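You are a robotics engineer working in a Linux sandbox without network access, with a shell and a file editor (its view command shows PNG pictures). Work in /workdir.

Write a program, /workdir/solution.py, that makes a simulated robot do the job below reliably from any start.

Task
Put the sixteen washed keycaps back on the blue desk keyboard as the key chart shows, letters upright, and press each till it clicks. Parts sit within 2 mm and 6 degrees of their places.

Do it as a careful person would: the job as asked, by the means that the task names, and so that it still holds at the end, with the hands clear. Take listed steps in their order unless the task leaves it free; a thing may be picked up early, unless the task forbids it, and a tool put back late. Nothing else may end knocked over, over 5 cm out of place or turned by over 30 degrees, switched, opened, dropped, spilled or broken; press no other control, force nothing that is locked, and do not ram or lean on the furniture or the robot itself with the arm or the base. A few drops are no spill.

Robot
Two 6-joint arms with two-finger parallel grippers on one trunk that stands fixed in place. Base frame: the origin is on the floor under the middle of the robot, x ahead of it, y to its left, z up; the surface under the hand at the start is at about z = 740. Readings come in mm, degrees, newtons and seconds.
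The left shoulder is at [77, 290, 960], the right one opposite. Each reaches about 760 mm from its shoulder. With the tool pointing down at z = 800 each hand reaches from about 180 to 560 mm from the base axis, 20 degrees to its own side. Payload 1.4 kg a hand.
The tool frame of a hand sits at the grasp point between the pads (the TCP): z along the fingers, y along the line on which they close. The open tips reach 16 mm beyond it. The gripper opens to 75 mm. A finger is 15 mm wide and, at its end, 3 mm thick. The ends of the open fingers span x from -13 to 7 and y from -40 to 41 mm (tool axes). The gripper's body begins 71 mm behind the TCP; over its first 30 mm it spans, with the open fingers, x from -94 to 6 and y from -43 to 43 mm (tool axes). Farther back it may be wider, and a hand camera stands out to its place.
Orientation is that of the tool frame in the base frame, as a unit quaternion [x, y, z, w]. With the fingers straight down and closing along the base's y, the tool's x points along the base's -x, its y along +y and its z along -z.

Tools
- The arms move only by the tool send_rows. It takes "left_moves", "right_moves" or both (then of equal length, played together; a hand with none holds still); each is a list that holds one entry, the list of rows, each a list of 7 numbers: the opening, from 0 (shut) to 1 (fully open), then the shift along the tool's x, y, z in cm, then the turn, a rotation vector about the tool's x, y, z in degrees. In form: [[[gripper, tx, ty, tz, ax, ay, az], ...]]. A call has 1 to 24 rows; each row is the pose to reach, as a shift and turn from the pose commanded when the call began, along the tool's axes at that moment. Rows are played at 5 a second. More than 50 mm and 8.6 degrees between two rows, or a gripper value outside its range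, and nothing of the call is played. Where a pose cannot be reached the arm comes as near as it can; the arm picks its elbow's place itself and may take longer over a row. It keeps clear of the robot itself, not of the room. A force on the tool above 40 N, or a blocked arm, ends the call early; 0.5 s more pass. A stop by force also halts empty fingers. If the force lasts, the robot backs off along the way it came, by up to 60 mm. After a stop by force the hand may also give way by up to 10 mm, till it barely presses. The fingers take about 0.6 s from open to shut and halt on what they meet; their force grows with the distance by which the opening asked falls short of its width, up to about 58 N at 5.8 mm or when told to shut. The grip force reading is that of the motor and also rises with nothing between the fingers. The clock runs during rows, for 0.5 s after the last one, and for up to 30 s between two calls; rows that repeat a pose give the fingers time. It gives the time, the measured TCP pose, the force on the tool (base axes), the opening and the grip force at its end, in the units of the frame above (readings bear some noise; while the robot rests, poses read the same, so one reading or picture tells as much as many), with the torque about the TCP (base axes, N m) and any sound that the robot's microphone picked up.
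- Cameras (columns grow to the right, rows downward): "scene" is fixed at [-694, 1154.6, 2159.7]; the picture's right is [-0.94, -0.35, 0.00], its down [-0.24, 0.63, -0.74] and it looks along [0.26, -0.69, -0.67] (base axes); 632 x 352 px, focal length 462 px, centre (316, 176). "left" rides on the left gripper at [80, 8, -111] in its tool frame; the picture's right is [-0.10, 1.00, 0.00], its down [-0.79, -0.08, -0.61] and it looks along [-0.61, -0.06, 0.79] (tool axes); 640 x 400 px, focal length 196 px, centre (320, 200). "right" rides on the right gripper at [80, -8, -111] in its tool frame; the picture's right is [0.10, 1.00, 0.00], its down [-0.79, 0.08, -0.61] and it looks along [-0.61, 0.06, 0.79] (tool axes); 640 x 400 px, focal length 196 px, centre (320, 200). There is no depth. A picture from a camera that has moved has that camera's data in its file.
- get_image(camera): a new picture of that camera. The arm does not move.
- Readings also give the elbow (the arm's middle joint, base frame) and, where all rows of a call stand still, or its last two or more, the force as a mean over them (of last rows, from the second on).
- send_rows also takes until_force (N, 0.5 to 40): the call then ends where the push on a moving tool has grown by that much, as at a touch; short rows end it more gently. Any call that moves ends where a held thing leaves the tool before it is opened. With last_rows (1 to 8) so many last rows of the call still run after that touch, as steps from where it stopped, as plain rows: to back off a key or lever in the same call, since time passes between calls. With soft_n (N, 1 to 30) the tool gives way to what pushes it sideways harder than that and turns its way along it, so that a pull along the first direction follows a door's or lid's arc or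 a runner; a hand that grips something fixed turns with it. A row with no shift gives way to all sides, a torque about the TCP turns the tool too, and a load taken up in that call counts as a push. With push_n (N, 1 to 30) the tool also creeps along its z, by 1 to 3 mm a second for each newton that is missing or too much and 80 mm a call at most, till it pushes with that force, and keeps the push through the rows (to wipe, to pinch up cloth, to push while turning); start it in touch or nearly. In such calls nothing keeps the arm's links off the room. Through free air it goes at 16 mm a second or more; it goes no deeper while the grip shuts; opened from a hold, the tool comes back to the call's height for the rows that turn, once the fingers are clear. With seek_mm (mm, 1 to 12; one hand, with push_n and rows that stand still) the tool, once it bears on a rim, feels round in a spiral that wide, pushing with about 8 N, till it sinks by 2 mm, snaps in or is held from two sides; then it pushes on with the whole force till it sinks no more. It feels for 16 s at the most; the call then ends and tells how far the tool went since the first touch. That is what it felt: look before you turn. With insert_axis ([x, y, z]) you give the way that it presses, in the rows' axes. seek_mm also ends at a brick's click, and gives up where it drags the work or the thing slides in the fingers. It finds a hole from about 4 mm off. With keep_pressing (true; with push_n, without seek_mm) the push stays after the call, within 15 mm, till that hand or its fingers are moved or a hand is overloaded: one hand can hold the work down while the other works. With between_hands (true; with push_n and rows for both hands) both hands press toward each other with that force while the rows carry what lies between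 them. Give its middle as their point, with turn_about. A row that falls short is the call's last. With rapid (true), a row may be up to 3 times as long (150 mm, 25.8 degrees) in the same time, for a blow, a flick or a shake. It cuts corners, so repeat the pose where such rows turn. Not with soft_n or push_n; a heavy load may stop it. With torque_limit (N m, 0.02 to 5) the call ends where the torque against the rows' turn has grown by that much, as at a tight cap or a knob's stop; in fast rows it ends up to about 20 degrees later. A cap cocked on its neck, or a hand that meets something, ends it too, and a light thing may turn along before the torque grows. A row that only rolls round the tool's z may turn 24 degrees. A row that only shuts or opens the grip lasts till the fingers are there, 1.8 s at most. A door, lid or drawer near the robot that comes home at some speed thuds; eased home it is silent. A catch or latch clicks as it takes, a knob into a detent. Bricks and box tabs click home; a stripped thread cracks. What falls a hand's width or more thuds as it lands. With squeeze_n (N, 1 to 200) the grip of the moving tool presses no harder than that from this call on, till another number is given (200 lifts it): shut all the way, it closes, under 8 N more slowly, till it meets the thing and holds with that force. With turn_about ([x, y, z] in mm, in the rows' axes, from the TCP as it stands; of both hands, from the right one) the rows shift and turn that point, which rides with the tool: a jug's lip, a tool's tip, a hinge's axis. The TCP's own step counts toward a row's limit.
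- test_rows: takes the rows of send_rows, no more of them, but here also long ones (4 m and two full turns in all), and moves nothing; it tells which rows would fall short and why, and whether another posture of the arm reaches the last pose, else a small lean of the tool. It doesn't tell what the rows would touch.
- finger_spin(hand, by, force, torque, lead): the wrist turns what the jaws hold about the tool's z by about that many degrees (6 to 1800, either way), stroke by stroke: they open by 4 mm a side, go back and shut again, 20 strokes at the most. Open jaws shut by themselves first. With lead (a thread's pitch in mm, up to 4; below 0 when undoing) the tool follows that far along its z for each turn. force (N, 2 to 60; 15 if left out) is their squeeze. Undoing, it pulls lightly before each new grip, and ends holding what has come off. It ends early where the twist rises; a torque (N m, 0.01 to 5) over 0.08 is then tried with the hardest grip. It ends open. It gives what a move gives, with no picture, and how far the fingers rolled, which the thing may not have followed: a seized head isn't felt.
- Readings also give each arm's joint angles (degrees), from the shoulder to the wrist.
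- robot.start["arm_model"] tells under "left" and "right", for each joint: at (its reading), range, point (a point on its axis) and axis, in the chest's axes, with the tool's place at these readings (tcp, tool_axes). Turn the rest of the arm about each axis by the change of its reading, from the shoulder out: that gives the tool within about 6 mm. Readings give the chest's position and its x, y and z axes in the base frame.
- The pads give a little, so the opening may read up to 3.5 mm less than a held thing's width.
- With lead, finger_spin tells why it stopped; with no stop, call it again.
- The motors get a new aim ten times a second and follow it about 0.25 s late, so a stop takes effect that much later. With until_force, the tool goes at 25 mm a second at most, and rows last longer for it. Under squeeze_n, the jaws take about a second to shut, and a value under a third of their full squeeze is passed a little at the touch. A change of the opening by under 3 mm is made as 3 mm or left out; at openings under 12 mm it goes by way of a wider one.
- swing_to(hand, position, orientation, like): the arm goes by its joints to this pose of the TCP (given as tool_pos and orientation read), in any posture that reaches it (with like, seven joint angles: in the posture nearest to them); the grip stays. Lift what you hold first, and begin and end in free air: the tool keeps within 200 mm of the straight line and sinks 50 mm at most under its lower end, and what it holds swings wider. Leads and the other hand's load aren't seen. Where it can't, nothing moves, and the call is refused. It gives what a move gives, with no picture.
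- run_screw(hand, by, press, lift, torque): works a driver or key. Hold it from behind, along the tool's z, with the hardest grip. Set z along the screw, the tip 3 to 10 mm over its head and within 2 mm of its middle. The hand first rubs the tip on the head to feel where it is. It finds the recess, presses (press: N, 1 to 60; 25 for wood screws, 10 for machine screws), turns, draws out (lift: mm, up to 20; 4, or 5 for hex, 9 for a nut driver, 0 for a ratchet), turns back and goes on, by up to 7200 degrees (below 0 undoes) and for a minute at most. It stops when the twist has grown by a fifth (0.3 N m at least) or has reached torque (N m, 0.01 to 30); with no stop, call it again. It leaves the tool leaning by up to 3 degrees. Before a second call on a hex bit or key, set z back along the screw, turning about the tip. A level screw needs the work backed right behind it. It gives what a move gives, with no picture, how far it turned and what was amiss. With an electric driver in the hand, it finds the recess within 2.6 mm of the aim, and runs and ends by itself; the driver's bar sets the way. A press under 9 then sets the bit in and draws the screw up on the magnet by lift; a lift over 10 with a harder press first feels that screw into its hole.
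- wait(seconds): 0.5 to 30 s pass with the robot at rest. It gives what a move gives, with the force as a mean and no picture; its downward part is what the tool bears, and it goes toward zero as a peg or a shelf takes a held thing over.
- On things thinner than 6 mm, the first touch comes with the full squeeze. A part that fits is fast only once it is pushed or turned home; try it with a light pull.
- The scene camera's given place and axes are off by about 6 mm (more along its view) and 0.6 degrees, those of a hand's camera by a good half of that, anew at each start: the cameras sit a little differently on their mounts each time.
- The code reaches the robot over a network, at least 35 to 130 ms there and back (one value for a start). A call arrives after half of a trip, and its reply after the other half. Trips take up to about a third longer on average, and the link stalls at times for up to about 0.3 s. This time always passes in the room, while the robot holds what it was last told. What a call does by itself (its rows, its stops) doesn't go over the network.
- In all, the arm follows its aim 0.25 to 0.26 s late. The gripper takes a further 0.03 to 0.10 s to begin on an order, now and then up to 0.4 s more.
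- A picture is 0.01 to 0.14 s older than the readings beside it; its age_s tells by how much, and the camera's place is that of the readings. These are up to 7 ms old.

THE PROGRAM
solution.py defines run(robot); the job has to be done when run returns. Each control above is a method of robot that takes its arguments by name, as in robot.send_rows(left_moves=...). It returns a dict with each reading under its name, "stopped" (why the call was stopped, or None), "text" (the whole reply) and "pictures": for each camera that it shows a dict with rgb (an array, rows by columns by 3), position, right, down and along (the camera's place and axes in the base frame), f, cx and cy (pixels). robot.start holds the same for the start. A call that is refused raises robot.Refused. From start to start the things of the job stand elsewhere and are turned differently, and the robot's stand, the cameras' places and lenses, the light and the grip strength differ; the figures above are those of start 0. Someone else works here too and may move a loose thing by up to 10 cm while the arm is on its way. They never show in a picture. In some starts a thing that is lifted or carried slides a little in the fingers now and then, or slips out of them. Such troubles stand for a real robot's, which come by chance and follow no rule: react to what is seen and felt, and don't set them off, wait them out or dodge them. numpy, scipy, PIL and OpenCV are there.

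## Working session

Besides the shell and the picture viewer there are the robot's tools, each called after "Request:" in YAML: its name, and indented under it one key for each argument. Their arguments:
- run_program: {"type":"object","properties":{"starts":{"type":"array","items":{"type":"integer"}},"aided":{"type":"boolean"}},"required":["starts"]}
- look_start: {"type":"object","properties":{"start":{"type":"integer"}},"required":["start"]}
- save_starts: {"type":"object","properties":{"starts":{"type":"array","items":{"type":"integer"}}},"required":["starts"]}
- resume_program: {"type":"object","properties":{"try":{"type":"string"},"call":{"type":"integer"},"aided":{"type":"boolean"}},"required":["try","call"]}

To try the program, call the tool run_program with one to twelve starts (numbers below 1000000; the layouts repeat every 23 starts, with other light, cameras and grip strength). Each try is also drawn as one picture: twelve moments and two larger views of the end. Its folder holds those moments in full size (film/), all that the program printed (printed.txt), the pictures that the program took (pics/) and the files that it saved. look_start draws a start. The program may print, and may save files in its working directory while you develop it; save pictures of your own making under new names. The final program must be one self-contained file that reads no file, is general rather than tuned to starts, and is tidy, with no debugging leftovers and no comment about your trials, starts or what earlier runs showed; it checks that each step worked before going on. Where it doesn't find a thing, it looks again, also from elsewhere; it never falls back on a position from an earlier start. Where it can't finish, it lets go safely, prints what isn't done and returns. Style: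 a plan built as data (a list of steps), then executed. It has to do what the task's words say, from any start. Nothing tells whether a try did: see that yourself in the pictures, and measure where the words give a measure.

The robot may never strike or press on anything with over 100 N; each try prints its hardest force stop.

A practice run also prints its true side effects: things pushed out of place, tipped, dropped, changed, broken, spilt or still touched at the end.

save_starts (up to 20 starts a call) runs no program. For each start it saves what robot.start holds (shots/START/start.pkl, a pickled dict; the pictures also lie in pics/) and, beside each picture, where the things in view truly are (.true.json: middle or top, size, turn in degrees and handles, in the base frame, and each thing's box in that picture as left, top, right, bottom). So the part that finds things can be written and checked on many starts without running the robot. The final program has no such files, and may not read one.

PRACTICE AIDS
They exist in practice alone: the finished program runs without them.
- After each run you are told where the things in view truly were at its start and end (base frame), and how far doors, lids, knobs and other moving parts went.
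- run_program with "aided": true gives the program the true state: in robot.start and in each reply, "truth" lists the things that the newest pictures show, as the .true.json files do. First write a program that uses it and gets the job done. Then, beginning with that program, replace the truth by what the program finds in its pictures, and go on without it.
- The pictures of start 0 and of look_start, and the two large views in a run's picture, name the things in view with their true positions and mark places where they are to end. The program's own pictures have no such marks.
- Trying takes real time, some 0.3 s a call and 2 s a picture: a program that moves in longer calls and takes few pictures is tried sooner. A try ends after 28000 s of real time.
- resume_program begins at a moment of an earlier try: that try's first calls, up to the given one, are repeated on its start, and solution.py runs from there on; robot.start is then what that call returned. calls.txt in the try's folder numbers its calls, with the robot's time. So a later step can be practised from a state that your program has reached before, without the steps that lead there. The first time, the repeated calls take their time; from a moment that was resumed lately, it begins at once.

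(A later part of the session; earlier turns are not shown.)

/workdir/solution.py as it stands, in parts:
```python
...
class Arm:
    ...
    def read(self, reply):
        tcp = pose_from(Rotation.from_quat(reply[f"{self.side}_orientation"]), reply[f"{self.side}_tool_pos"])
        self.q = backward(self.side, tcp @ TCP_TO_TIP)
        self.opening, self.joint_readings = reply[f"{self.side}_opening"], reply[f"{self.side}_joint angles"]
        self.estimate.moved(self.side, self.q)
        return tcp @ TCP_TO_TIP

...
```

View /workdir/v/a.png

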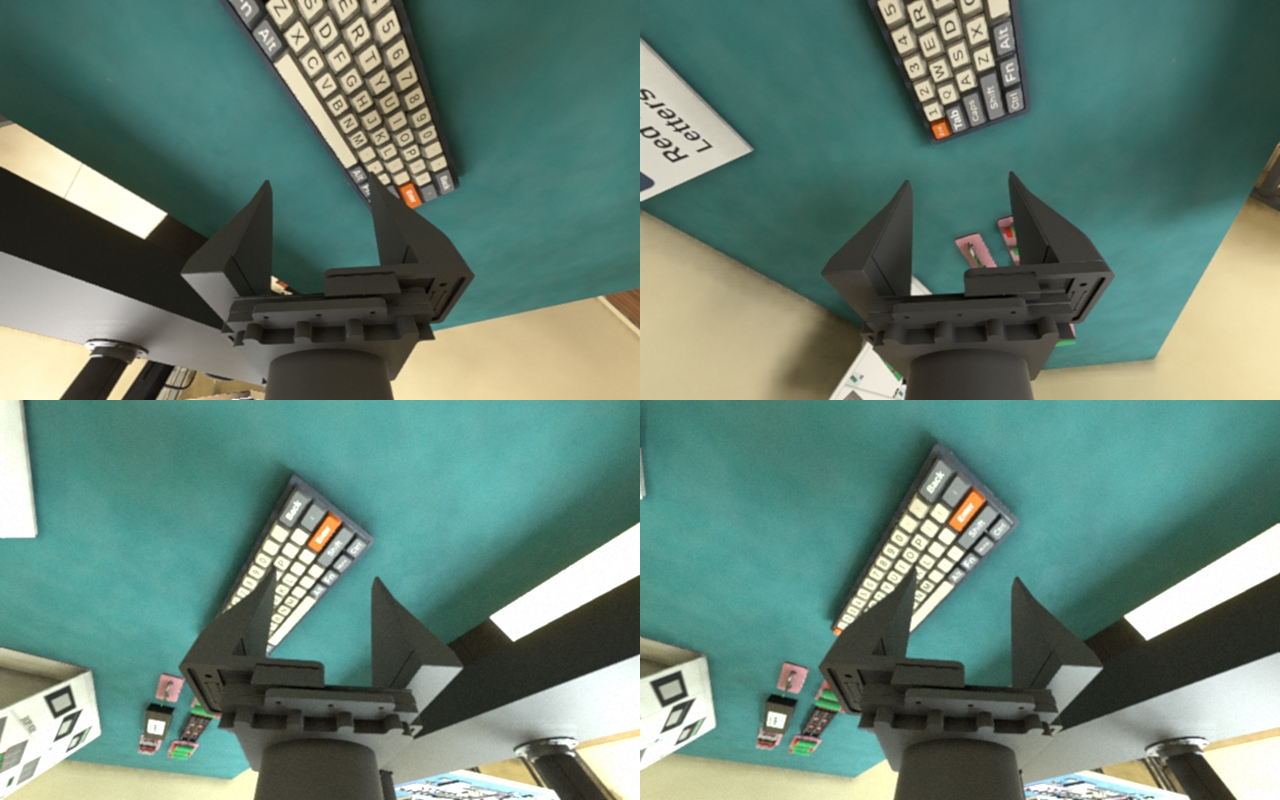

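Request:
run_program:
  starts: [4612,4613,4614,4615,4616,4617,4618,4619,4620,4621,4622]

```text
start 4612: the program ran to its end; ended at 1598 s after 693 calls; force stops 0; side effects: none; picture: runs/074_start4612/film.png
truly, at the start (base frame, mm): blue desk keyboard middle [422.0, -50.0, 753.0], turned -90.0 degrees; three keycap middle [306.0, -244.0, 745.0], turned -151.0 degrees; seven keycap middle [263.0, 127.0, 745.0], turned 122.0 degrees; back keycap middle [559.0, -205.0, 745.0], turned -68.0 degrees; tab keycap middle [389.0, -249.0, 745.0], turned -69.0 degrees; letter w keycap middle [341.0, -346.0, 745.0], turned -136.0 degrees; letter r keycap middle [272.0, 176.0, 745.0], turned -128.0 degrees; letter y keycap middle [305.0, 122.0, 745.0], turned 162.0 degrees; letter p keycap middle [270.0, -78.0, 745.0], turned 166.0 degrees; letter d keycap middle [480.0, 227.0, 745.0], turned 145.0 degrees; letter g keycap middle [432.0, -257.0, 745.0], turned 55.0 degrees; letter k keycap middle [476.0, -263.0, 745.0], turned 146.0 degrees; enter keycap middle [517.0, -77.0, 745.0], turned 168.0 degrees; letter c keycap middle [314.0, -50.0, 745.0], turned 133.0 degrees; letter b keycap middle [245.0, -30.0, 745.0], turned -3.0 degrees; letter m keycap middle [611.0, 128.0, 745.0], turned -29.0 degrees
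truly, at the end (base frame, mm): blue desk keyboard middle [422.0, -51.0, 753.0], turned -90.0 degrees; three keycap middle [460.0, 26.0, 761.0], turned -90.0 degrees; seven keycap middle [460.0, -50.0, 761.0], turned -90.0 degrees; back keycap middle [460.0, -174.0, 761.0], turned -90.0 degrees; tab keycap middle [441.0, 78.0, 761.0], turned -90.0 degrees; letter w keycap middle [441.0, 35.0, 761.0], turned -90.0 degrees; letter r keycap middle [441.0, -3.0, 761.0], turned -90.0 degrees; letter y keycap middle [441.0, -41.0, 761.0], turned -90.0 degrees; letter p keycap middle [441.0, -117.0, 761.0], turned -90.0 degrees; letter d keycap middle [422.0, 11.0, 761.0], turned -90.0 degrees; letter g keycap middle [422.0, -27.0, 761.0], turned -90.0 degrees; letter k keycap middle [422.0, -84.0, 761.0], turned -90.0 degrees; enter keycap middle [422.0, -172.0, 761.0], turned -90.0 degrees; letter c keycap middle [402.0, 2.0, 761.0], turned -90.0 degrees; letter b keycap middle [402.0, -36.0, 761.0], turned -92.0 degrees; letter m keycap middle [402.0, -74.0, 761.0], turned -90.0 degrees
16 of 16 caps have clicked home.

start 4613: the program ran to its end; ended at 1613 s after 705 calls; force stops 0; side effects: none; picture: runs/074_start4613/film.png
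truly, at the start (base frame, mm): blue desk keyboard middle [356.0, 92.0, 753.0], turned -91.0 degrees; three keycap middle [552.0, 159.0, 745.0], turned -51.0 degrees; seven keycap middle [454.0, 318.0, 745.0], turned 121.0 degrees; back keycap middle [259.0, -204.0, 745.0], turned 130.0 degrees; tab keycap middle [433.0, -168.0, 745.0], turned -63.0 degrees; letter w keycap middle [476.0, -100.0, 745.0], turned 86.0 degrees; letter r keycap middle [592.0, 396.0, 745.0], turned -49.0 degrees; letter y keycap middle [605.0, 353.0, 745.0], turned -111.0 degrees; letter p keycap middle [649.0, 106.0, 745.0], turned -47.0 degrees; letter d keycap middle [504.0, 143.0, 745.0], turned 99.0 degrees; letter g keycap middle [538.0, 72.0, 745.0], turned 46.0 degrees; letter k keycap middle [615.0, 21.0, 745.0], turned -116.0 degrees; enter keycap middle [502.0, 272.0, 745.0], turned -175.0 degrees; letter c keycap middle [436.0, -106.0, 745.0], turned 139.0 degrees; letter b keycap middle [452.0, -36.0, 745.0], turned 34.0 degrees; letter m keycap middle [456.0, 67.0, 745.0], turned 121.0 degrees
truly, at the end (base frame, mm): blue desk keyboard middle [355.0, 92.0, 753.0], turned -91.0 degrees; three keycap middle [395.0, 167.0, 761.0], turned -91.0 degrees; seven keycap middle [393.0, 91.0, 761.0], turned -91.0 degrees; back keycap middle [391.0, -33.0, 761.0], turned -91.0 degrees; letter w keycap middle [376.0, 177.0, 761.0], turned -91.0 degrees; letter r keycap middle [375.0, 139.0, 761.0], turned -91.0 degrees; letter y keycap middle [375.0, 101.0, 761.0], turned -91.0 degrees; letter p keycap middle [373.0, 25.0, 761.0], turned -91.0 degrees; letter d keycap middle [357.0, 154.0, 761.0], turned -92.0 degrees; letter g keycap middle [356.0, 116.0, 761.0], turned -90.0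 degrees; letter k keycap middle [355.0, 59.0, 761.0], turned -91.0 degrees; enter keycap middle [353.0, -29.0, 761.0], turned -91.0 degrees; letter c keycap middle [337.0, 145.0, 761.0], turned -91.0 degrees; letter b keycap middle [337.0, 107.0, 761.0], turned -91.0 degrees; letter m keycap middle [336.0, 69.0, 761.0], turned -91.0 degrees; space bar middle [317.0, 105.0, 761.0], turned -91.0 degrees
16 of 16 caps have clicked home.

start 4614: the program ran to its end; ended at 1482 s after 665 calls; force stops 0; side effects: none; picture: runs/074_start4614/film.png
truly, at the start (base frame, mm): blue desk keyboard middle [423.0, 103.0, 753.0], turned -88.0 degrees; three keycap middle [632.0, -157.0, 745.0], turned 72.0 degrees; seven keycap middle [306.0, 37.0, 745.0], turned -34.0 degrees; back keycap middle [549.0, -71.0, 745.0], turned 87.0 degrees; tab keycap middle [218.0, 6.0, 745.0], turned -109.0 degrees; letter w keycap middle [593.0, 163.0, 745.0], turned -49.0 degrees; letter r keycap middle [480.0, 381.0, 745.0], turned 4.0 degrees; letter y keycap middle [523.0, 333.0, 745.0], turned 34.0 degrees; letter p keycap middle [353.0, -180.0, 745.0], turned 52.0 degrees; letter d keycap middle [572.0, 204.0, 745.0], turned 163.0 degrees; letter g keycap middle [409.0, -189.0, 745.0], turned -151.0 degrees; letter k keycap middle [556.0, -1.0, 745.0], turned -169.0 degrees; enter keycap middle [246.0, 370.0, 745.0], turned -112.0 degrees; letter c keycap middle [427.0, 293.0, 745.0], turned 113.0 degrees; letter b keycap middle [304.0, 149.0, 745.0], turned 65.0 degrees; letter m keycap middle [303.0, 353.0, 745.0], turned 105.0 degrees
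truly, at the end (base frame, mm): blue desk keyboard middle [423.0, 103.0, 753.0], turned -88.0 degrees; three keycap middle [458.0, 180.0, 761.0], turned -90.0 degrees; seven keycap middle [461.0, 104.0, 761.0], turned -88.0 degrees; back keycap middle [465.0, -20.0, 761.0], turned -88.0 degrees; tab keycap middle [438.0, 232.0, 761.0], turned -88.0 degrees; letter w keycap middle [439.0, 189.0, 761.0], turned -88.0 degrees; letter r keycap middle [440.0, 151.0, 761.0], turned -88.0 degrees; letter y keycap middle [442.0, 113.0, 761.0], turned -88.0 degrees; letter p keycap middle [444.0, 37.0, 761.0], turned -88.0 degrees; letter d keycap middle [421.0, 165.0, 761.0], turned -88.0 degrees; letter g keycap middle [422.0, 127.0, 761.0], turned -88.0 degrees; letter k keycap middle [424.0, 69.0, 761.0], turned -89.0 degrees; enter keycap middle [427.0, -19.0, 761.0], turned -88.0 degrees; letter c keycap middle [402.0, 155.0, 761.0], turned -88.0 degrees; letter b keycap middle [403.0, 116.0, 761.0], turned -88.0 degrees; letter m keycap middle [405.0, 78.0, 761.0], turned -89.0 degrees
16 of 16 caps have clicked home.

start 4615: the program ran to its end; ended at 1591 s after 702 calls; force stops 0; side effects: none; picture: runs/074_start4615/film.png
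truly, at the start (base frame, mm): blue desk keyboard middle [424.0, 30.0, 753.0], turned -91.0 degrees; three keycap middle [411.0, -251.0, 745.0], turned 78.0 degrees; seven keycap middle [585.0, 268.0, 745.0], turned -36.0 degrees; back keycap middle [538.0, 143.0, 745.0], turned 131.0 degrees; tab keycap middle [536.0, 263.0, 745.0], turned -95.0 degrees; letter w keycap middle [313.0, 71.0, 745.0], turned -115.0 degrees; letter r keycap middle [210.0, 97.0, 745.0], turned -6.0 degrees; letter y keycap middle [450.0, 244.0, 745.0], turned -79.0 degrees; letter p keycap middle [479.0, -177.0, 745.0], turned -165.0 degrees; letter d keycap middle [622.0, 140.0, 745.0], turned 142.0 degrees; letter g keycap middle [625.0, -152.0, 745.0], turned 6.0 degrees; letter k keycap middle [307.0, -101.0, 745.0], turned 4.0 degrees; enter keycap middle [308.0, 254.0, 745.0], turned -161.0 degrees; letter c keycap middle [336.0, 12.0, 745.0], turned -23.0 degrees; letter b keycap middle [535.0, -271.0, 745.0], turned -29.0 degrees; letter m keycap middle [282.0, 145.0, 745.0], turned -136.0 degrees
truly, at the end (base frame, mm): blue desk keyboard middle [423.0, 30.0, 753.0], turned -91.0 degrees; three keycap middle [463.0, 105.0, 761.0], turned -91.0 degrees; seven keycap middle [461.0, 29.0, 761.0], turned -91.0 degrees; back keycap middle [458.0, -95.0, 761.0], turned -91.0 degrees; tab keycap middle [445.0, 158.0, 761.0], turned -91.0 degrees; letter w keycap middle [444.0, 115.0, 761.0], turned -91.0 degrees; letter r keycap middle [443.0, 77.0, 761.0], turned -91.0 degrees; letter y keycap middle [442.0, 39.0, 761.0], turned -91.0 degrees; letter p keycap middle [440.0, -37.0, 761.0], turned -91.0 degrees; letter d keycap middle [424.0, 92.0, 761.0], turned -91.0 degrees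; letter g keycap middle [423.0, 54.0, 761.0], turned -91.0 degrees; letter k keycap middle [422.0, -3.0, 761.0], turned -91.0 degrees; enter keycap middle [420.0, -91.0, 761.0], turned -91.0 degrees; letter c keycap middle [405.0, 83.0, 761.0], turned -90.0 degrees; letter b keycap middle [404.0, 45.0, 761.0], turned -92.0 degrees; letter m keycap middle [403.0, 7.0, 761.0], turned -91.0 degrees
16 of 16 caps have clicked home.

start 4616: the program ran to its end; ended at 2747 s after 1184 calls; force stops 0; side effects: none; picture: runs/074_start4616/film.png
truly, at the start (base frame, mm): blue desk keyboard middle [522.0, -115.0, 753.0], turned -89.0 degrees; three keycap middle [415.0, -284.0, 745.0], turned -28.0 degrees; seven keycap middle [676.0, -12.0, 745.0], turned -49.0 degrees; back keycap middle [429.0, 20.0, 745.0], turned -31.0 degrees; tab keycap middle [391.0, -131.0, 745.0], turned -160.0 degrees; letter w keycap middle [632.0, -44.0, 745.0], turned -122.0 degrees; letter r keycap middle [670.0, -63.0, 745.0], turned -88.0 degrees; letter y keycap middle [272.0, -31.0, 745.0], turned -54.0 degrees; letter p keycap middle [454.0, -405.0, 745.0], turned -20.0 degrees; letter d keycap middle [419.0, -58.0, 745.0], turned -140.0 degrees; letter g keycap middle [294.0, -292.0, 745.0], turned 13.0 degrees; letter k keycap middle [618.0, -301.0, 745.0], turned -28.0 degrees; enter keycap middle [545.0, 194.0, 745.0], turned -6.0 degrees; letter c keycap middle [295.0, 37.0, 745.0], turned 67.0 degrees; letter b keycap middle [651.0, -340.0, 745.0], turned 64.0 degrees; letter m keycap middle [454.0, 122.0, 745.0], turned 85.0 degrees
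truly, at the end (base frame, mm): blue desk keyboard middle [522.0, -116.0, 753.0], turned -89.0 degrees; three keycap middle [559.0, -39.0, 761.0], turned -89.0 degrees; seven keycap middle [560.0, -115.0, 761.0], turned -90.0 degrees; tab keycap middle [540.0, 13.0, 761.0], turned -90.0 degrees; letter w keycap middle [540.0, -30.0, 761.0], turned -87.0 degrees; letter r keycap middle [540.0, -68.0, 761.0], turned -89.0 degrees; letter y keycap middle [541.0, -106.0, 761.0], turned -89.0 degrees; letter p keycap middle [542.0, -182.0, 761.0], turned -89.0 degrees; letter d keycap middle [521.0, -54.0, 761.0], turned -89.0 degrees; letter g keycap middle [522.0, -92.0, 761.0], turned -90.0 degrees; letter k keycap middle [522.0, -149.0, 761.0], turned -89.0 degrees; enter keycap middle [523.0, -237.0, 761.0], turned -90.0 degrees; letter c keycap middle [502.0, -63.0, 761.0], turned -89.0 degrees; letter b keycap middle [503.0, -101.0, 761.0], turned -89.0 degrees; letter m keycap middle [503.0, -140.0, 761.0], turned -90.0 degrees; space bar middle [484.0, -104.0, 761.0], turned 90.0 degrees
16 of 16 caps have clicked home.

start 4617: the program ran to its end; ended at 1990 s after 904 calls; force stops 0; side effects: none; picture: runs/074_start4617/film.png
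truly, at the start (base frame, mm): blue desk keyboard middle [419.0, 31.0, 753.0], turned -89.0 degrees; three keycap middle [594.0, -262.0, 745.0], turned -77.0 degrees; seven keycap middle [542.0, 50.0, 745.0], turned -84.0 degrees; back keycap middle [201.0, -45.0, 745.0], turned -163.0 degrees; tab keycap middle [413.0, 254.0, 745.0], turned 69.0 degrees; letter w keycap middle [558.0, -69.0, 745.0], turned 121.0 degrees; letter r keycap middle [319.0, 42.0, 745.0], turned 25.0 degrees; letter y keycap middle [279.0, 333.0, 745.0], turned 141.0 degrees; letter p keycap middle [267.0, 18.0, 745.0], turned 138.0 degrees; letter d keycap middle [564.0, 100.0, 745.0], turned -90.0 degrees; letter g keycap middle [536.0, 5.0, 745.0], turned -156.0 degrees; letter k keycap middle [424.0, -153.0, 745.0], turned -114.0 degrees; enter keycap middle [521.0, -156.0, 745.0], turned -99.0 degrees; letter c keycap middle [204.0, 108.0, 745.0], turned 12.0 degrees; letter b keycap middle [505.0, -88.0, 745.0], turned -45.0 degrees; letter m keycap middle [560.0, 156.0, 745.0], turned 147.0 degrees
truly, at the end (base frame, mm): blue desk keyboard middle [419.0, 31.0, 753.0], turned -89.0 degrees; three keycap middle [456.0, 108.0, 761.0], turned -89.0 degrees; seven keycap middle [457.0, 32.0, 761.0], turned -89.0 degrees; back keycap middle [459.0, -92.0, 761.0], turned -89.0 degrees; tab keycap middle [436.0, 160.0, 761.0], turned -89.0 degrees; letter w keycap middle [436.0, 117.0, 761.0], turned -89.0 degrees; letter r keycap middle [437.0, 79.0, 761.0], turned -89.0 degrees; letter y keycap middle [438.0, 41.0, 761.0], turned -89.0 degrees; letter p keycap middle [439.0, -35.0, 761.0], turned -89.0 degrees; letter d keycap middle [418.0, 93.0, 761.0], turned -89.0 degrees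; letter g keycap middle [418.0, 55.0, 761.0], turned -90.0 degrees; letter k keycap middle [419.0, -2.0, 761.0], turned -89.0 degrees; enter keycap middle [421.0, -91.0, 761.0], turned -89.0 degrees; letter c keycap middle [399.0, 83.0, 761.0], turned -89.0 degrees; letter b keycap middle [400.0, 45.0, 761.0], turned -89.0 degrees; letter m keycap middle [400.0, 7.0, 761.0], turned -90.0 degrees
16 of 16 caps have clicked home.

start 4618: the program ran to its end; ended at 1450 s after 650 calls; force stops 0; side effects: none; picture: runs/074_start4618/film.png
truly, at the start (base frame, mm): blue desk keyboard middle [388.0, 78.0, 753.0], turned -90.0 degrees; three keycap middle [409.0, -196.0, 745.0], turned 127.0 degrees; seven keycap middle [555.0, -82.0, 745.0], turned 175.0 degrees; back keycap middle [612.0, 53.0, 745.0], turned 85.0 degrees; tab keycap middle [251.0, -273.0, 745.0], turned -72.0 degrees; letter w keycap middle [482.0, -4.0, 745.0], turned -165.0 degrees; letter r keycap middle [406.0, 321.0, 745.0], turned 129.0 degrees; letter y keycap middle [535.0, -34.0, 745.0], turned -94.0 degrees; letter p keycap middle [300.0, -175.0, 745.0], turned -129.0 degrees; letter d keycap middle [596.0, 267.0, 745.0], turned 19.0 degrees; letter g keycap middle [428.0, -287.0, 745.0], turned -155.0 degrees; letter k keycap middle [279.0, 167.0, 745.0], turned -114.0 degrees; enter keycap middle [230.0, 153.0, 745.0], turned -4.0 degrees; letter c keycap middle [619.0, 172.0, 745.0], turned -132.0 degrees; letter b keycap middle [259.0, -3.0, 745.0], turned -113.0 degrees; letter m keycap middle [280.0, 280.0, 745.0], turned -158.0 degrees
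truly, at the end (base frame, mm): blue desk keyboard middle [387.0, 78.0, 753.0], turned -90.0 degrees; three keycap middle [425.0, 154.0, 761.0], turned -89.0 degrees; seven keycap middle [425.0, 78.0, 761.0], turned -90.0 degrees; back keycap middle [426.0, -46.0, 761.0], turned -90.0 degrees; tab keycap middle [406.0, 207.0, 761.0], turned -90.0 degrees; letter w keycap middle [406.0, 164.0, 761.0], turned -90.0 degrees; letter r keycap middle [406.0, 126.0, 761.0], turned -90.0 degrees; letter y keycap middle [406.0, 88.0, 761.0], turned -90.0 degrees; letter p keycap middle [406.0, 11.0, 761.0], turned -90.0 degrees; letter d keycap middle [387.0, 140.0, 761.0], turned -90.0 degrees; letter g keycap middle [387.0, 102.0, 761.0], turned -90.0 degrees; letter k keycap middle [387.0, 45.0, 761.0], turned -90.0 degrees; enter keycap middle [387.0, -43.0, 761.0], turned -90.0 degrees; letter c keycap middle [368.0, 130.0, 761.0], turned -90.0 degrees; letter b keycap middle [368.0, 92.0, 761.0], turned -90.0 degrees; letter m keycap middle [368.0, 54.0, 761.0], turned -90.0 degrees
16 of 16 caps have clicked home.

start 4619: the program ran to its end; ended at 1468 s after 666 calls; force stops 0; side effects: none; picture: runs/074_start4619/film.png
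truly, at the start (base frame, mm): blue desk keyboard middle [436.0, 99.0, 753.0], turned -89.0 degrees; three keycap middle [332.0, -37.0, 745.0], turned -176.0 degrees; seven keycap middle [491.0, 284.0, 745.0], turned -61.0 degrees; back keycap middle [350.0, 157.0, 745.0], turned -72.0 degrees; tab keycap middle [540.0, 167.0, 745.0], turned -111.0 degrees; letter w keycap middle [541.0, -30.0, 745.0], turned 152.0 degrees; letter r keycap middle [369.0, 355.0, 745.0], turned 53.0 degrees; letter y keycap middle [307.0, 158.0, 745.0], turned 3.0 degrees; letter p keycap middle [568.0, -209.0, 745.0], turned 35.0 degrees; letter d keycap middle [528.0, 33.0, 745.0], turned 100.0 degrees; letter g keycap middle [273.0, 53.0, 745.0], turned -178.0 degrees; letter k keycap middle [335.0, -132.0, 745.0], turned 141.0 degrees; enter keycap middle [317.0, 257.0, 745.0], turned -167.0 degrees; letter c keycap middle [389.0, 279.0, 745.0], turned -115.0 degrees; letter b keycap middle [593.0, 31.0, 745.0], turned 54.0 degrees; letter m keycap middle [264.0, 137.0, 745.0], turned 79.0 degrees
truly, at the end (base frame, mm): blue desk keyboard middle [436.0, 99.0, 753.0], turned -89.0 degrees; three keycap middle [473.0, 176.0, 761.0], turned -90.0 degrees; seven keycap middle [474.0, 100.0, 761.0], turned -89.0 degrees; back keycap middle [475.0, -24.0, 761.0], turned -89.0 degrees; tab keycap middle [453.0, 228.0, 761.0], turned -90.0 degrees; letter w keycap middle [454.0, 185.0, 761.0], turned -89.0 degrees; letter r keycap middle [454.0, 147.0, 761.0], turned -90.0 degrees; letter y keycap middle [454.0, 109.0, 761.0], turned -89.0 degrees; letter p keycap middle [455.0, 33.0, 761.0], turned -91.0 degrees; letter d keycap middle [435.0, 161.0, 761.0], turned -89.0 degrees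; letter g keycap middle [435.0, 123.0, 761.0], turned -90.0 degrees; letter k keycap middle [436.0, 66.0, 761.0], turned -89.0 degrees; enter keycap middle [437.0, -22.0, 761.0], turned -90.0 degrees; letter c keycap middle [416.0, 151.0, 761.0], turned -90.0 degrees; letter b keycap middle [416.0, 113.0, 761.0], turned -90.0 degrees; letter m keycap middle [417.0, 75.0, 761.0], turned -89.0 degrees
16 of 16 caps have clicked home.

start 4620: the program ran to its end; ended at 1774 s after 763 calls; force stops 0; side effects: none; picture: runs/074_start4620/film.png
truly, at the start (base frame, mm): blue desk keyboard middle [440.0, -24.0, 753.0], turned -92.0 degrees; three keycap middle [434.0, -210.0, 745.0], turned -63.0 degrees; seven keycap middle [267.0, 93.0, 745.0], turned 14.0 degrees; back keycap middle [546.0, -145.0, 745.0], turned -139.0 degrees; tab keycap middle [548.0, 31.0, 745.0], turned 130.0 degrees; letter w keycap middle [317.0, -240.0, 745.0], turned 2.0 degrees; letter r keycap middle [209.0, 115.0, 745.0], turned 12.0 degrees; letter y keycap middle [205.0, 37.0, 745.0], turned -94.0 degrees; letter p keycap middle [271.0, -105.0, 745.0], turned 176.0 degrees; letter d keycap middle [523.0, 251.0, 745.0], turned -11.0 degrees; letter g keycap middle [344.0, -173.0, 745.0], turned -58.0 degrees; letter k keycap middle [342.0, -12.0, 745.0], turned 138.0 degrees; enter keycap middle [579.0, -69.0, 745.0], turned -33.0 degrees; letter c keycap middle [569.0, -21.0, 745.0], turned 126.0 degrees; letter b keycap middle [588.0, -290.0, 745.0], turned -144.0 degrees; letter m keycap middle [524.0, -23.0, 745.0], turned -12.0 degrees
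truly, at the end (base frame, mm): blue desk keyboard middle [440.0, -24.0, 753.0], turned -92.0 degrees; three keycap middle [481.0, 51.0, 761.0], turned -91.0 degrees; seven keycap middle [478.0, -25.0, 761.0], turned -92.0 degrees; back keycap middle [474.0, -149.0, 761.0], turned -92.0 degrees; tab keycap middle [463.0, 104.0, 761.0], turned -91.0 degrees; letter w keycap middle [462.0, 61.0, 761.0], turned -93.0 degrees; letter r keycap middle [461.0, 23.0, 761.0], turned -92.0 degrees; letter y keycap middle [459.0, -15.0, 761.0], turned -92.0 degrees; letter p keycap middle [457.0, -91.0, 761.0], turned -92.0 degrees; letter d keycap middle [442.0, 38.0, 761.0], turned -92.0 degrees; letter g keycap middle [441.0, 0.0, 761.0], turned -92.0 degrees; letter k keycap middle [439.0, -57.0, 761.0], turned -92.0 degrees; enter keycap middle [436.0, -145.0, 761.0], turned -91.0 degrees; letter c keycap middle [423.0, 29.0, 761.0], turned -92.0 degrees; letter b keycap middle [422.0, -9.0, 761.0], turned -94.0 degrees; letter m keycap middle [420.0, -47.0, 761.0], turned -92.0 degrees
16 of 16 caps have clicked home.

start 4621: the program ran to its end; ended at 1424 s after 655 calls; force stops 0; side effects: none; picture: runs/074_start4621/film.png
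truly, at the start (base frame, mm): blue desk keyboard middle [304.0, 34.0, 753.0], turned -103.0 degrees; three keycap middle [416.0, -197.0, 745.0], turned 142.0 degrees; seven keycap middle [476.0, 117.0, 745.0], turned -103.0 degrees; back keycap middle [353.0, -396.0, 745.0], turned -150.0 degrees; tab keycap middle [517.0, -379.0, 745.0], turned -53.0 degrees; letter w keycap middle [547.0, -302.0, 745.0], turned 116.0 degrees; letter r keycap middle [376.0, -185.0, 745.0], turned 36.0 degrees; letter y keycap middle [633.0, -93.0, 745.0], turned 112.0 degrees; letter p keycap middle [249.0, -361.0, 745.0], turned -77.0 degrees; letter d keycap middle [567.0, -121.0, 745.0], turned 176.0 degrees; letter g keycap middle [437.0, -341.0, 745.0], turned 99.0 degrees; letter k keycap middle [586.0, -170.0, 745.0], turned 147.0 degrees; enter keycap middle [344.0, -235.0, 745.0], turned -5.0 degrees; letter c keycap middle [516.0, -8.0, 745.0], turned 2.0 degrees; letter b keycap middle [447.0, -260.0, 745.0], turned -13.0 degrees; letter m keycap middle [497.0, 51.0, 745.0], turned 64.0 degrees
truly, at the end (base frame, mm): blue desk keyboard middle [303.0, 34.0, 753.0], turned -103.0 degrees; three keycap middle [357.0, 100.0, 761.0], turned -103.0 degrees; seven keycap middle [341.0, 26.0, 761.0], turned -103.0 degrees; back keycap middle [313.0, -95.0, 761.0], turned -103.0 degrees; tab keycap middle [351.0, 155.0, 761.0], turned -104.0 degrees; letter w keycap middle [341.0, 114.0, 761.0], turned -103.0 degrees; letter r keycap middle [333.0, 76.0, 761.0], turned -103.0 degrees; letter y keycap middle [324.0, 39.0, 761.0], turned -103.0 degrees; letter p keycap middle [307.0, -35.0, 761.0], turned -103.0 degrees; letter d keycap middle [317.0, 95.0, 761.0],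 turned -100.0 degrees; letter g keycap middle [309.0, 57.0, 761.0], turned -103.0 degrees; letter k keycap middle [296.0, 2.0, 761.0], turned -103.0 degrees; enter keycap middle [276.0, -84.0, 761.0], turned -103.0 degrees; letter c keycap middle [296.0, 90.0, 761.0], turned -103.0 degrees; letter b keycap middle [288.0, 52.0, 761.0], turned -102.0 degrees; letter m keycap middle [280.0, 15.0, 761.0], turned -103.0 degrees
16 of 16 caps have clicked home.

start 4622: the program ran to its end; ended at 1417 s after 643 calls; force stops 0; side effects: none; picture: runs/074_start4622/film.png
truly, at the start (base frame, mm): blue desk keyboard middle [430.0, 8.0, 753.0], turned -90.0 degrees; three keycap middle [303.0, 25.0, 745.0], turned 30.0 degrees; seven keycap middle [543.0, 267.0, 745.0], turned -124.0 degrees; back keycap middle [314.0, -207.0, 745.0], turned -119.0 degrees; tab keycap middle [614.0, 85.0, 745.0], turned -24.0 degrees; letter w keycap middle [402.0, -268.0, 745.0], turned 174.0 degrees; letter r keycap middle [416.0, 221.0, 745.0], turned -94.0 degrees; letter y keycap middle [526.0, -4.0, 745.0], turned 48.0 degrees; letter p keycap middle [187.0, -206.0, 745.0], turned -171.0 degrees; letter d keycap middle [365.0, 239.0, 745.0], turned -26.0 degrees; letter g keycap middle [473.0, -250.0, 745.0], turned -178.0 degrees; letter k keycap middle [573.0, -149.0, 745.0], turned -6.0 degrees; enter keycap middle [609.0, -45.0, 745.0], turned -101.0 degrees; letter c keycap middle [624.0, -106.0, 745.0], turned -26.0 degrees; letter b keycap middle [330.0, -24.0, 745.0], turned -122.0 degrees; letter m keycap middle [497.0, 222.0, 745.0], turned 134.0 degrees
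truly, at the end (base frame, mm): blue desk keyboard middle [429.0, 8.0, 753.0], turned -90.0 degrees; three keycap middle [467.0, 84.0, 761.0], turned -90.0 degrees; seven keycap middle [467.0, 8.0, 761.0], turned -90.0 degrees; back keycap middle [467.0, -116.0, 761.0], turned -90.0 degrees; tab keycap middle [448.0, 137.0, 761.0], turned -90.0 degrees; letter w keycap middle [448.0, 94.0, 761.0], turned -90.0 degrees; letter r keycap middle [448.0, 56.0, 761.0], turned -90.0 degrees; letter y keycap middle [448.0, 18.0, 761.0], turned -90.0 degrees; letter p keycap middle [448.0, -59.0, 761.0], turned -90.0 degrees; letter d keycap middle [429.0, 70.0, 761.0], turned -90.0 degrees; letter g keycap middle [429.0, 32.0, 761.0], turned -86.0 degrees; letter k keycap middle [429.0, -25.0, 761.0], turned -91.0 degrees; enter keycap middle [429.0, -113.0, 761.0], turned -90.0 degrees; letter c keycap middle [410.0, 61.0, 761.0], turned -88.0 degrees; letter b keycap middle [410.0, 22.0, 761.0], turned -90.0 degrees; letter m keycap middle [410.0, -16.0, 761.0], turned -90.0 degrees
16 of 16 caps have clicked home.
```

```bash
cd /workdir && python3 dev/endview.py 074
```

```text
(no output)
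```

View /workdir/v/a.png

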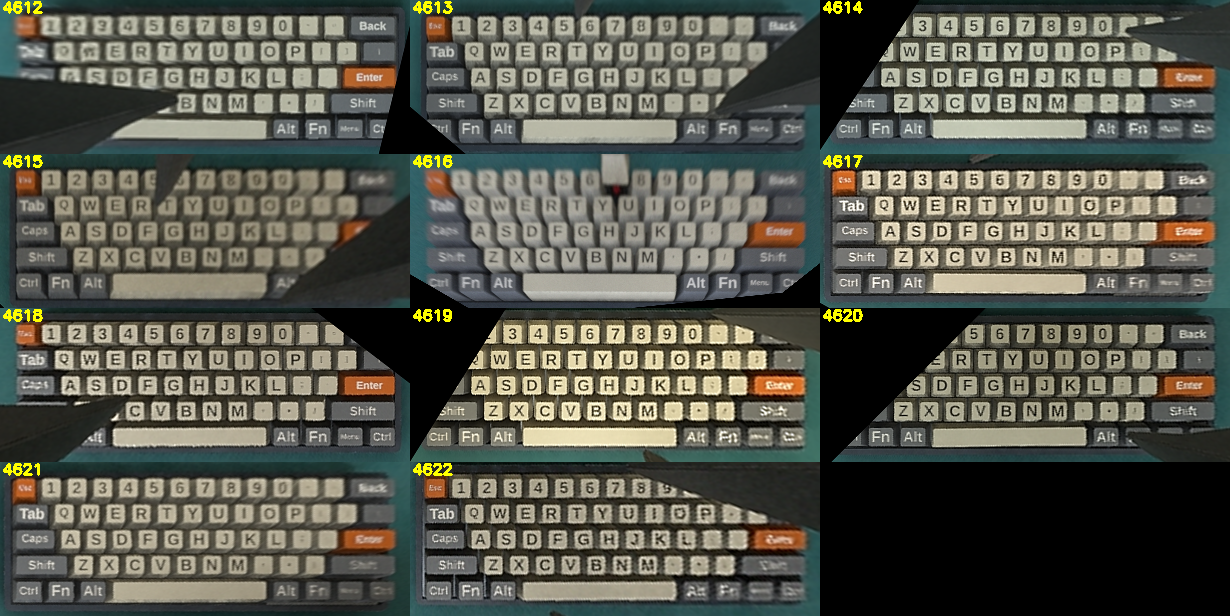

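```bash
cd /workdir && cmp solution.py final_v10.py && sed -n 1,45p solution.py | cut -c1-170 && echo ... && grep -n '#' solution.py | grep -v '^[0-9]*:# ---' | sed 's/^\([0-9]*\):.*#/\1 #/' | cut -c1-150 && echo && grep -nE 'print\(|open\(|imwrite|imread|truth|pickle|log\(|TODO|debug|trial|earlier run|start [0-9]' solution.py | cut -c1-150; python3 -m pyflakes solution.py 2>&1 | head; awk 'length>140' solution.py | wc -l
```

```text
"""Put the sixteen washed keycaps back on the keyboard and press each till it clicks.

The hand cameras find the keyboard and read the loose caps. A Kalman filter learns from every
picture how far each arm truly lies from its readings. Each cap is gripped by two side faces,
carried low to its stem and pushed down till it clicks.

Units are mm, degrees and newtons; a pose is a 4 x 4 matrix. A hand's pose is that of its tip, the
middle of the fingers' ends. A cap's frame lies in its open base, x along the legend and z up.
"""
import base64
import contextlib
import copy
import itertools
import math
from collections import namedtuple

import cv2
import numpy as np
from scipy.ndimage import map_coordinates
from scipy.spatial.transform import Rotation
from scipy.special import ndtr

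# ---------------------------------------------------------------- the keyboard and its caps

TABLE = 740.0
KEY_TOPS = 766.0
KEY_PITCH = 19.05
BOARD_HALF = (149.0, 54.0)
KEYS_HALF = (143, 48)
CAP_HEIGHT = 11.0
CAP_TAPER = 2.3
CAP_WALL = 1.3

CHART = (
    "Esc 1 2 3 4 5 6 7 8 9 0 - = Back:2",
    "Tab:1.5 Q W E R T Y U I O P [ ] \\:1.5",
    "Caps:1.75 A S D F G H J K L ; ' Enter:2.25",
    "Shift:2.25 Z X C V B N M , . / RShift:2.75",
    "Ctrl:1.25 Fn:1.25 Alt:1.25 Space:6.25 RAlt:1.25 RFn:1.25 Menu:1.25 RCtrl:1.25",
)
WASHED = "Space Tab Back Enter W R Y P D G K C B M 3 7".split()

# All legends as they lie on the keyboard: a one-bit PNG of SHEET_SCALE pixels a millimetre.
SHEET_SCALE = 3
SHEET_PNG = """
...
43 # All legends as they lie on the keyboard: a one-bit PNG of SHEET_SCALE pixels a millimetre.
242 # The boxes of the trunk, and the balls (x, y, z, radius) in the tip's frame that the arm keeps out of them.
408 # A finger's end and a generous hull of the whole finger, in the tip's axes with y from its pad.
441 # nil on the table, in light or shade
583 # keeps blank regions from matching
788 # on its base, top, side or end
818 # caps that were last seen on their stems, clicked or not
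819 # caps that had clicked, till one of them was heard to pop loose
822 # how far the hands have pushed the keyboard
1054 # N m a radian
1055 # about each joint's play under friction
1059 # pose: the cap's, in the tip's frame
1094 # where the tip was when a cap was heard to pop loose
1218 # a straight arm scatters
1250 # of the fingers' lowest edge over the cap's base; lower, they jam between the keys
1251 # for a cap that only goes to another spot on the table
1252 # beside a cap, for each open finger
1253 # between a cap and the shut fingers that come down behind it
1257 # how far the keyboard may be pushed aside
1258 # the cost of going just beyond a limit
1265 # hold: the tip's pose in the cap's frame
1266 # goal: the pose on the table afterwards
1406 # sides whose cameras show too little to guide the hand
1491 # the fingers would rest on the next row
1627 # by how much a cap narrows for each millimetre of height
1629 # by how much a cap stands higher till it clicks
1630 # by how much a legend may seem turned when it is not
1631 # a brightness of the table at which legends wash out
1645 # ---- getting about and looking
1651 # a stop of the other arm changes its command too
1759 # ---- handling a cap
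1802 # the fingers centre the cap and square it
1837 # the only level way in which the fingers let it slide
1958 # ---- the planner's moves
2069 # it may have been seen wrongly, or moved since

604:    in_shade = detail(np.log(np.maximum(view, 0) + 8)), detail(legend)
1570:                trial = copy.deepcopy(self)
1571:                trial.scene.estimate.put("keyboard", move.goal)
1572:                best = min(best, move._replace(cost=cost + plan(trial, *arguments).cost), key=first)
2103:                print(f"Not done: the {name} cap; {self.setbacks[name]}.")
2104:        print(f"{len(self.scene.seated)} of {len(WASHED)} caps have clicked home.")
2137:            print(f"In the step {step.__name__}: {trouble}.")
python3.13: No module named pyflakes
0
```

```bash
cd /workdir && python3 - <<'E'
import ast,re,collections
src=open('solution.py').read()
t=ast.parse(src)
names=collections.Counter(re.findall(r'[A-Za-z_][A-Za-z_0-9]*',src))
defs=[n.name for n in ast.walk(t) if isinstance(n,(ast.FunctionDef,ast.ClassDef))]
consts=[x.id for n in t.body if isinstance(n,ast.Assign) for tg in n.targets for x in ast.walk(tg) if isinstance(x,ast.Name)]
print('unused:',[d for d in defs+consts if names[d]<2])
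attrs={n.attr for n in ast.walk(t) if isinstance(n,ast.Attribute) and isinstance(n.ctx,ast.Store)}
loads={n.attr for n in ast.walk(t) if isinstance(n,ast.Attribute) and isinstance(n.ctx,ast.Load)}
print('stored only:',attrs-loads)
E
```

```text
unused: ['heading', 'run']
stored only: set()
```

```bash
cd /workdir && grep -n -A4 'def heading' src/*.py; grep -n 'heading' dev/*.py | head -5; ls -d runs/*start31 runs/*start54 runs/*start77 runs/*start100 2>/dev/null; ls shots | wc -l; python3 - <<'E'
import glob,cv2,numpy as np
r=[]
for d in glob.glob('shots/*'):
    for side in ('left','right'):
        fs=glob.glob(d+f'/pics/*{side}*.png') or glob.glob(d+f'/*{side}*.png')
        if fs:
            im=cv2.imread(fs[0]).astype(int)
            m=(im[...,1]-im[...,2]>25)&(im[...,0]-im[...,2]>20)
            r.append((int(np.median(im[...,1][m])) if m.any() else 999,d[6:],side))
r.sort(); print(r[:6],r[-12:],len(r))
E
```

```text
src/p1_base.py:139:def heading(T):
src/p1_base.py-140-    return math.degrees(math.atan2(T[1, 0], T[0, 0]))
src/p1_base.py-141-
src/p1_base.py-142-
src/p1_base.py-143-def length(v):
dev/debug.py:59:_wrap(Job, 'view', after=lambda s, r, side, T: P(' view', side, T[:3, 3].round(), round(heading(T @ DOWN)), r[1], 'lying', len(s.scene.lying), 'unread', len(s.scene.unread), _tr(_S.get('step')) or ''))
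dev/debug.py:69:_wrap(Job, 'pick', before=lambda s, arm, key, g: P('  pick', key.name, _g(g), s.scene.pose(key.name)[:3, 3].round(), round(heading(s.scene.pose(key.name))), 'tilt', round(tilt(s.scene.pose(key.name)))))
dev/debug.py:73:_wrap(Job, 'set_down', before=lambda s, arm, goal, *a: P('  set down', goal[:3, 3].round(), round(heading(goal))))
dev/grips.py:19:        k=(g['name'],g['bad'],round(heading(g['rel']@DOWN)/90)%4,g['g'][0])
dev/grips.py:23:            Y=round(heading(g['rel']@DOWN)/90)*90; r=turn('z',-Y)@g['rel']
runs/045_start31
107
[(73, '5026', 'left'), (74, '5016', 'left'), (74, '5035', 'right'), (75, '5009', 'left'), (75, '77', 'left'), (77, '25', 'right')] [(109, '54', 'right'), (111, '2314', 'right'), (111, '5001', 'right'), (112, '17', 'right'), (114, '20', 'left'), (114, '20', 'right'), (114, '5055', 'left'), (114, '5055', 'right'), (120, '11', 'left'), (134, '5028', 'right'), (254, '31', 'left'), (255, '54', 'left')] 214
```

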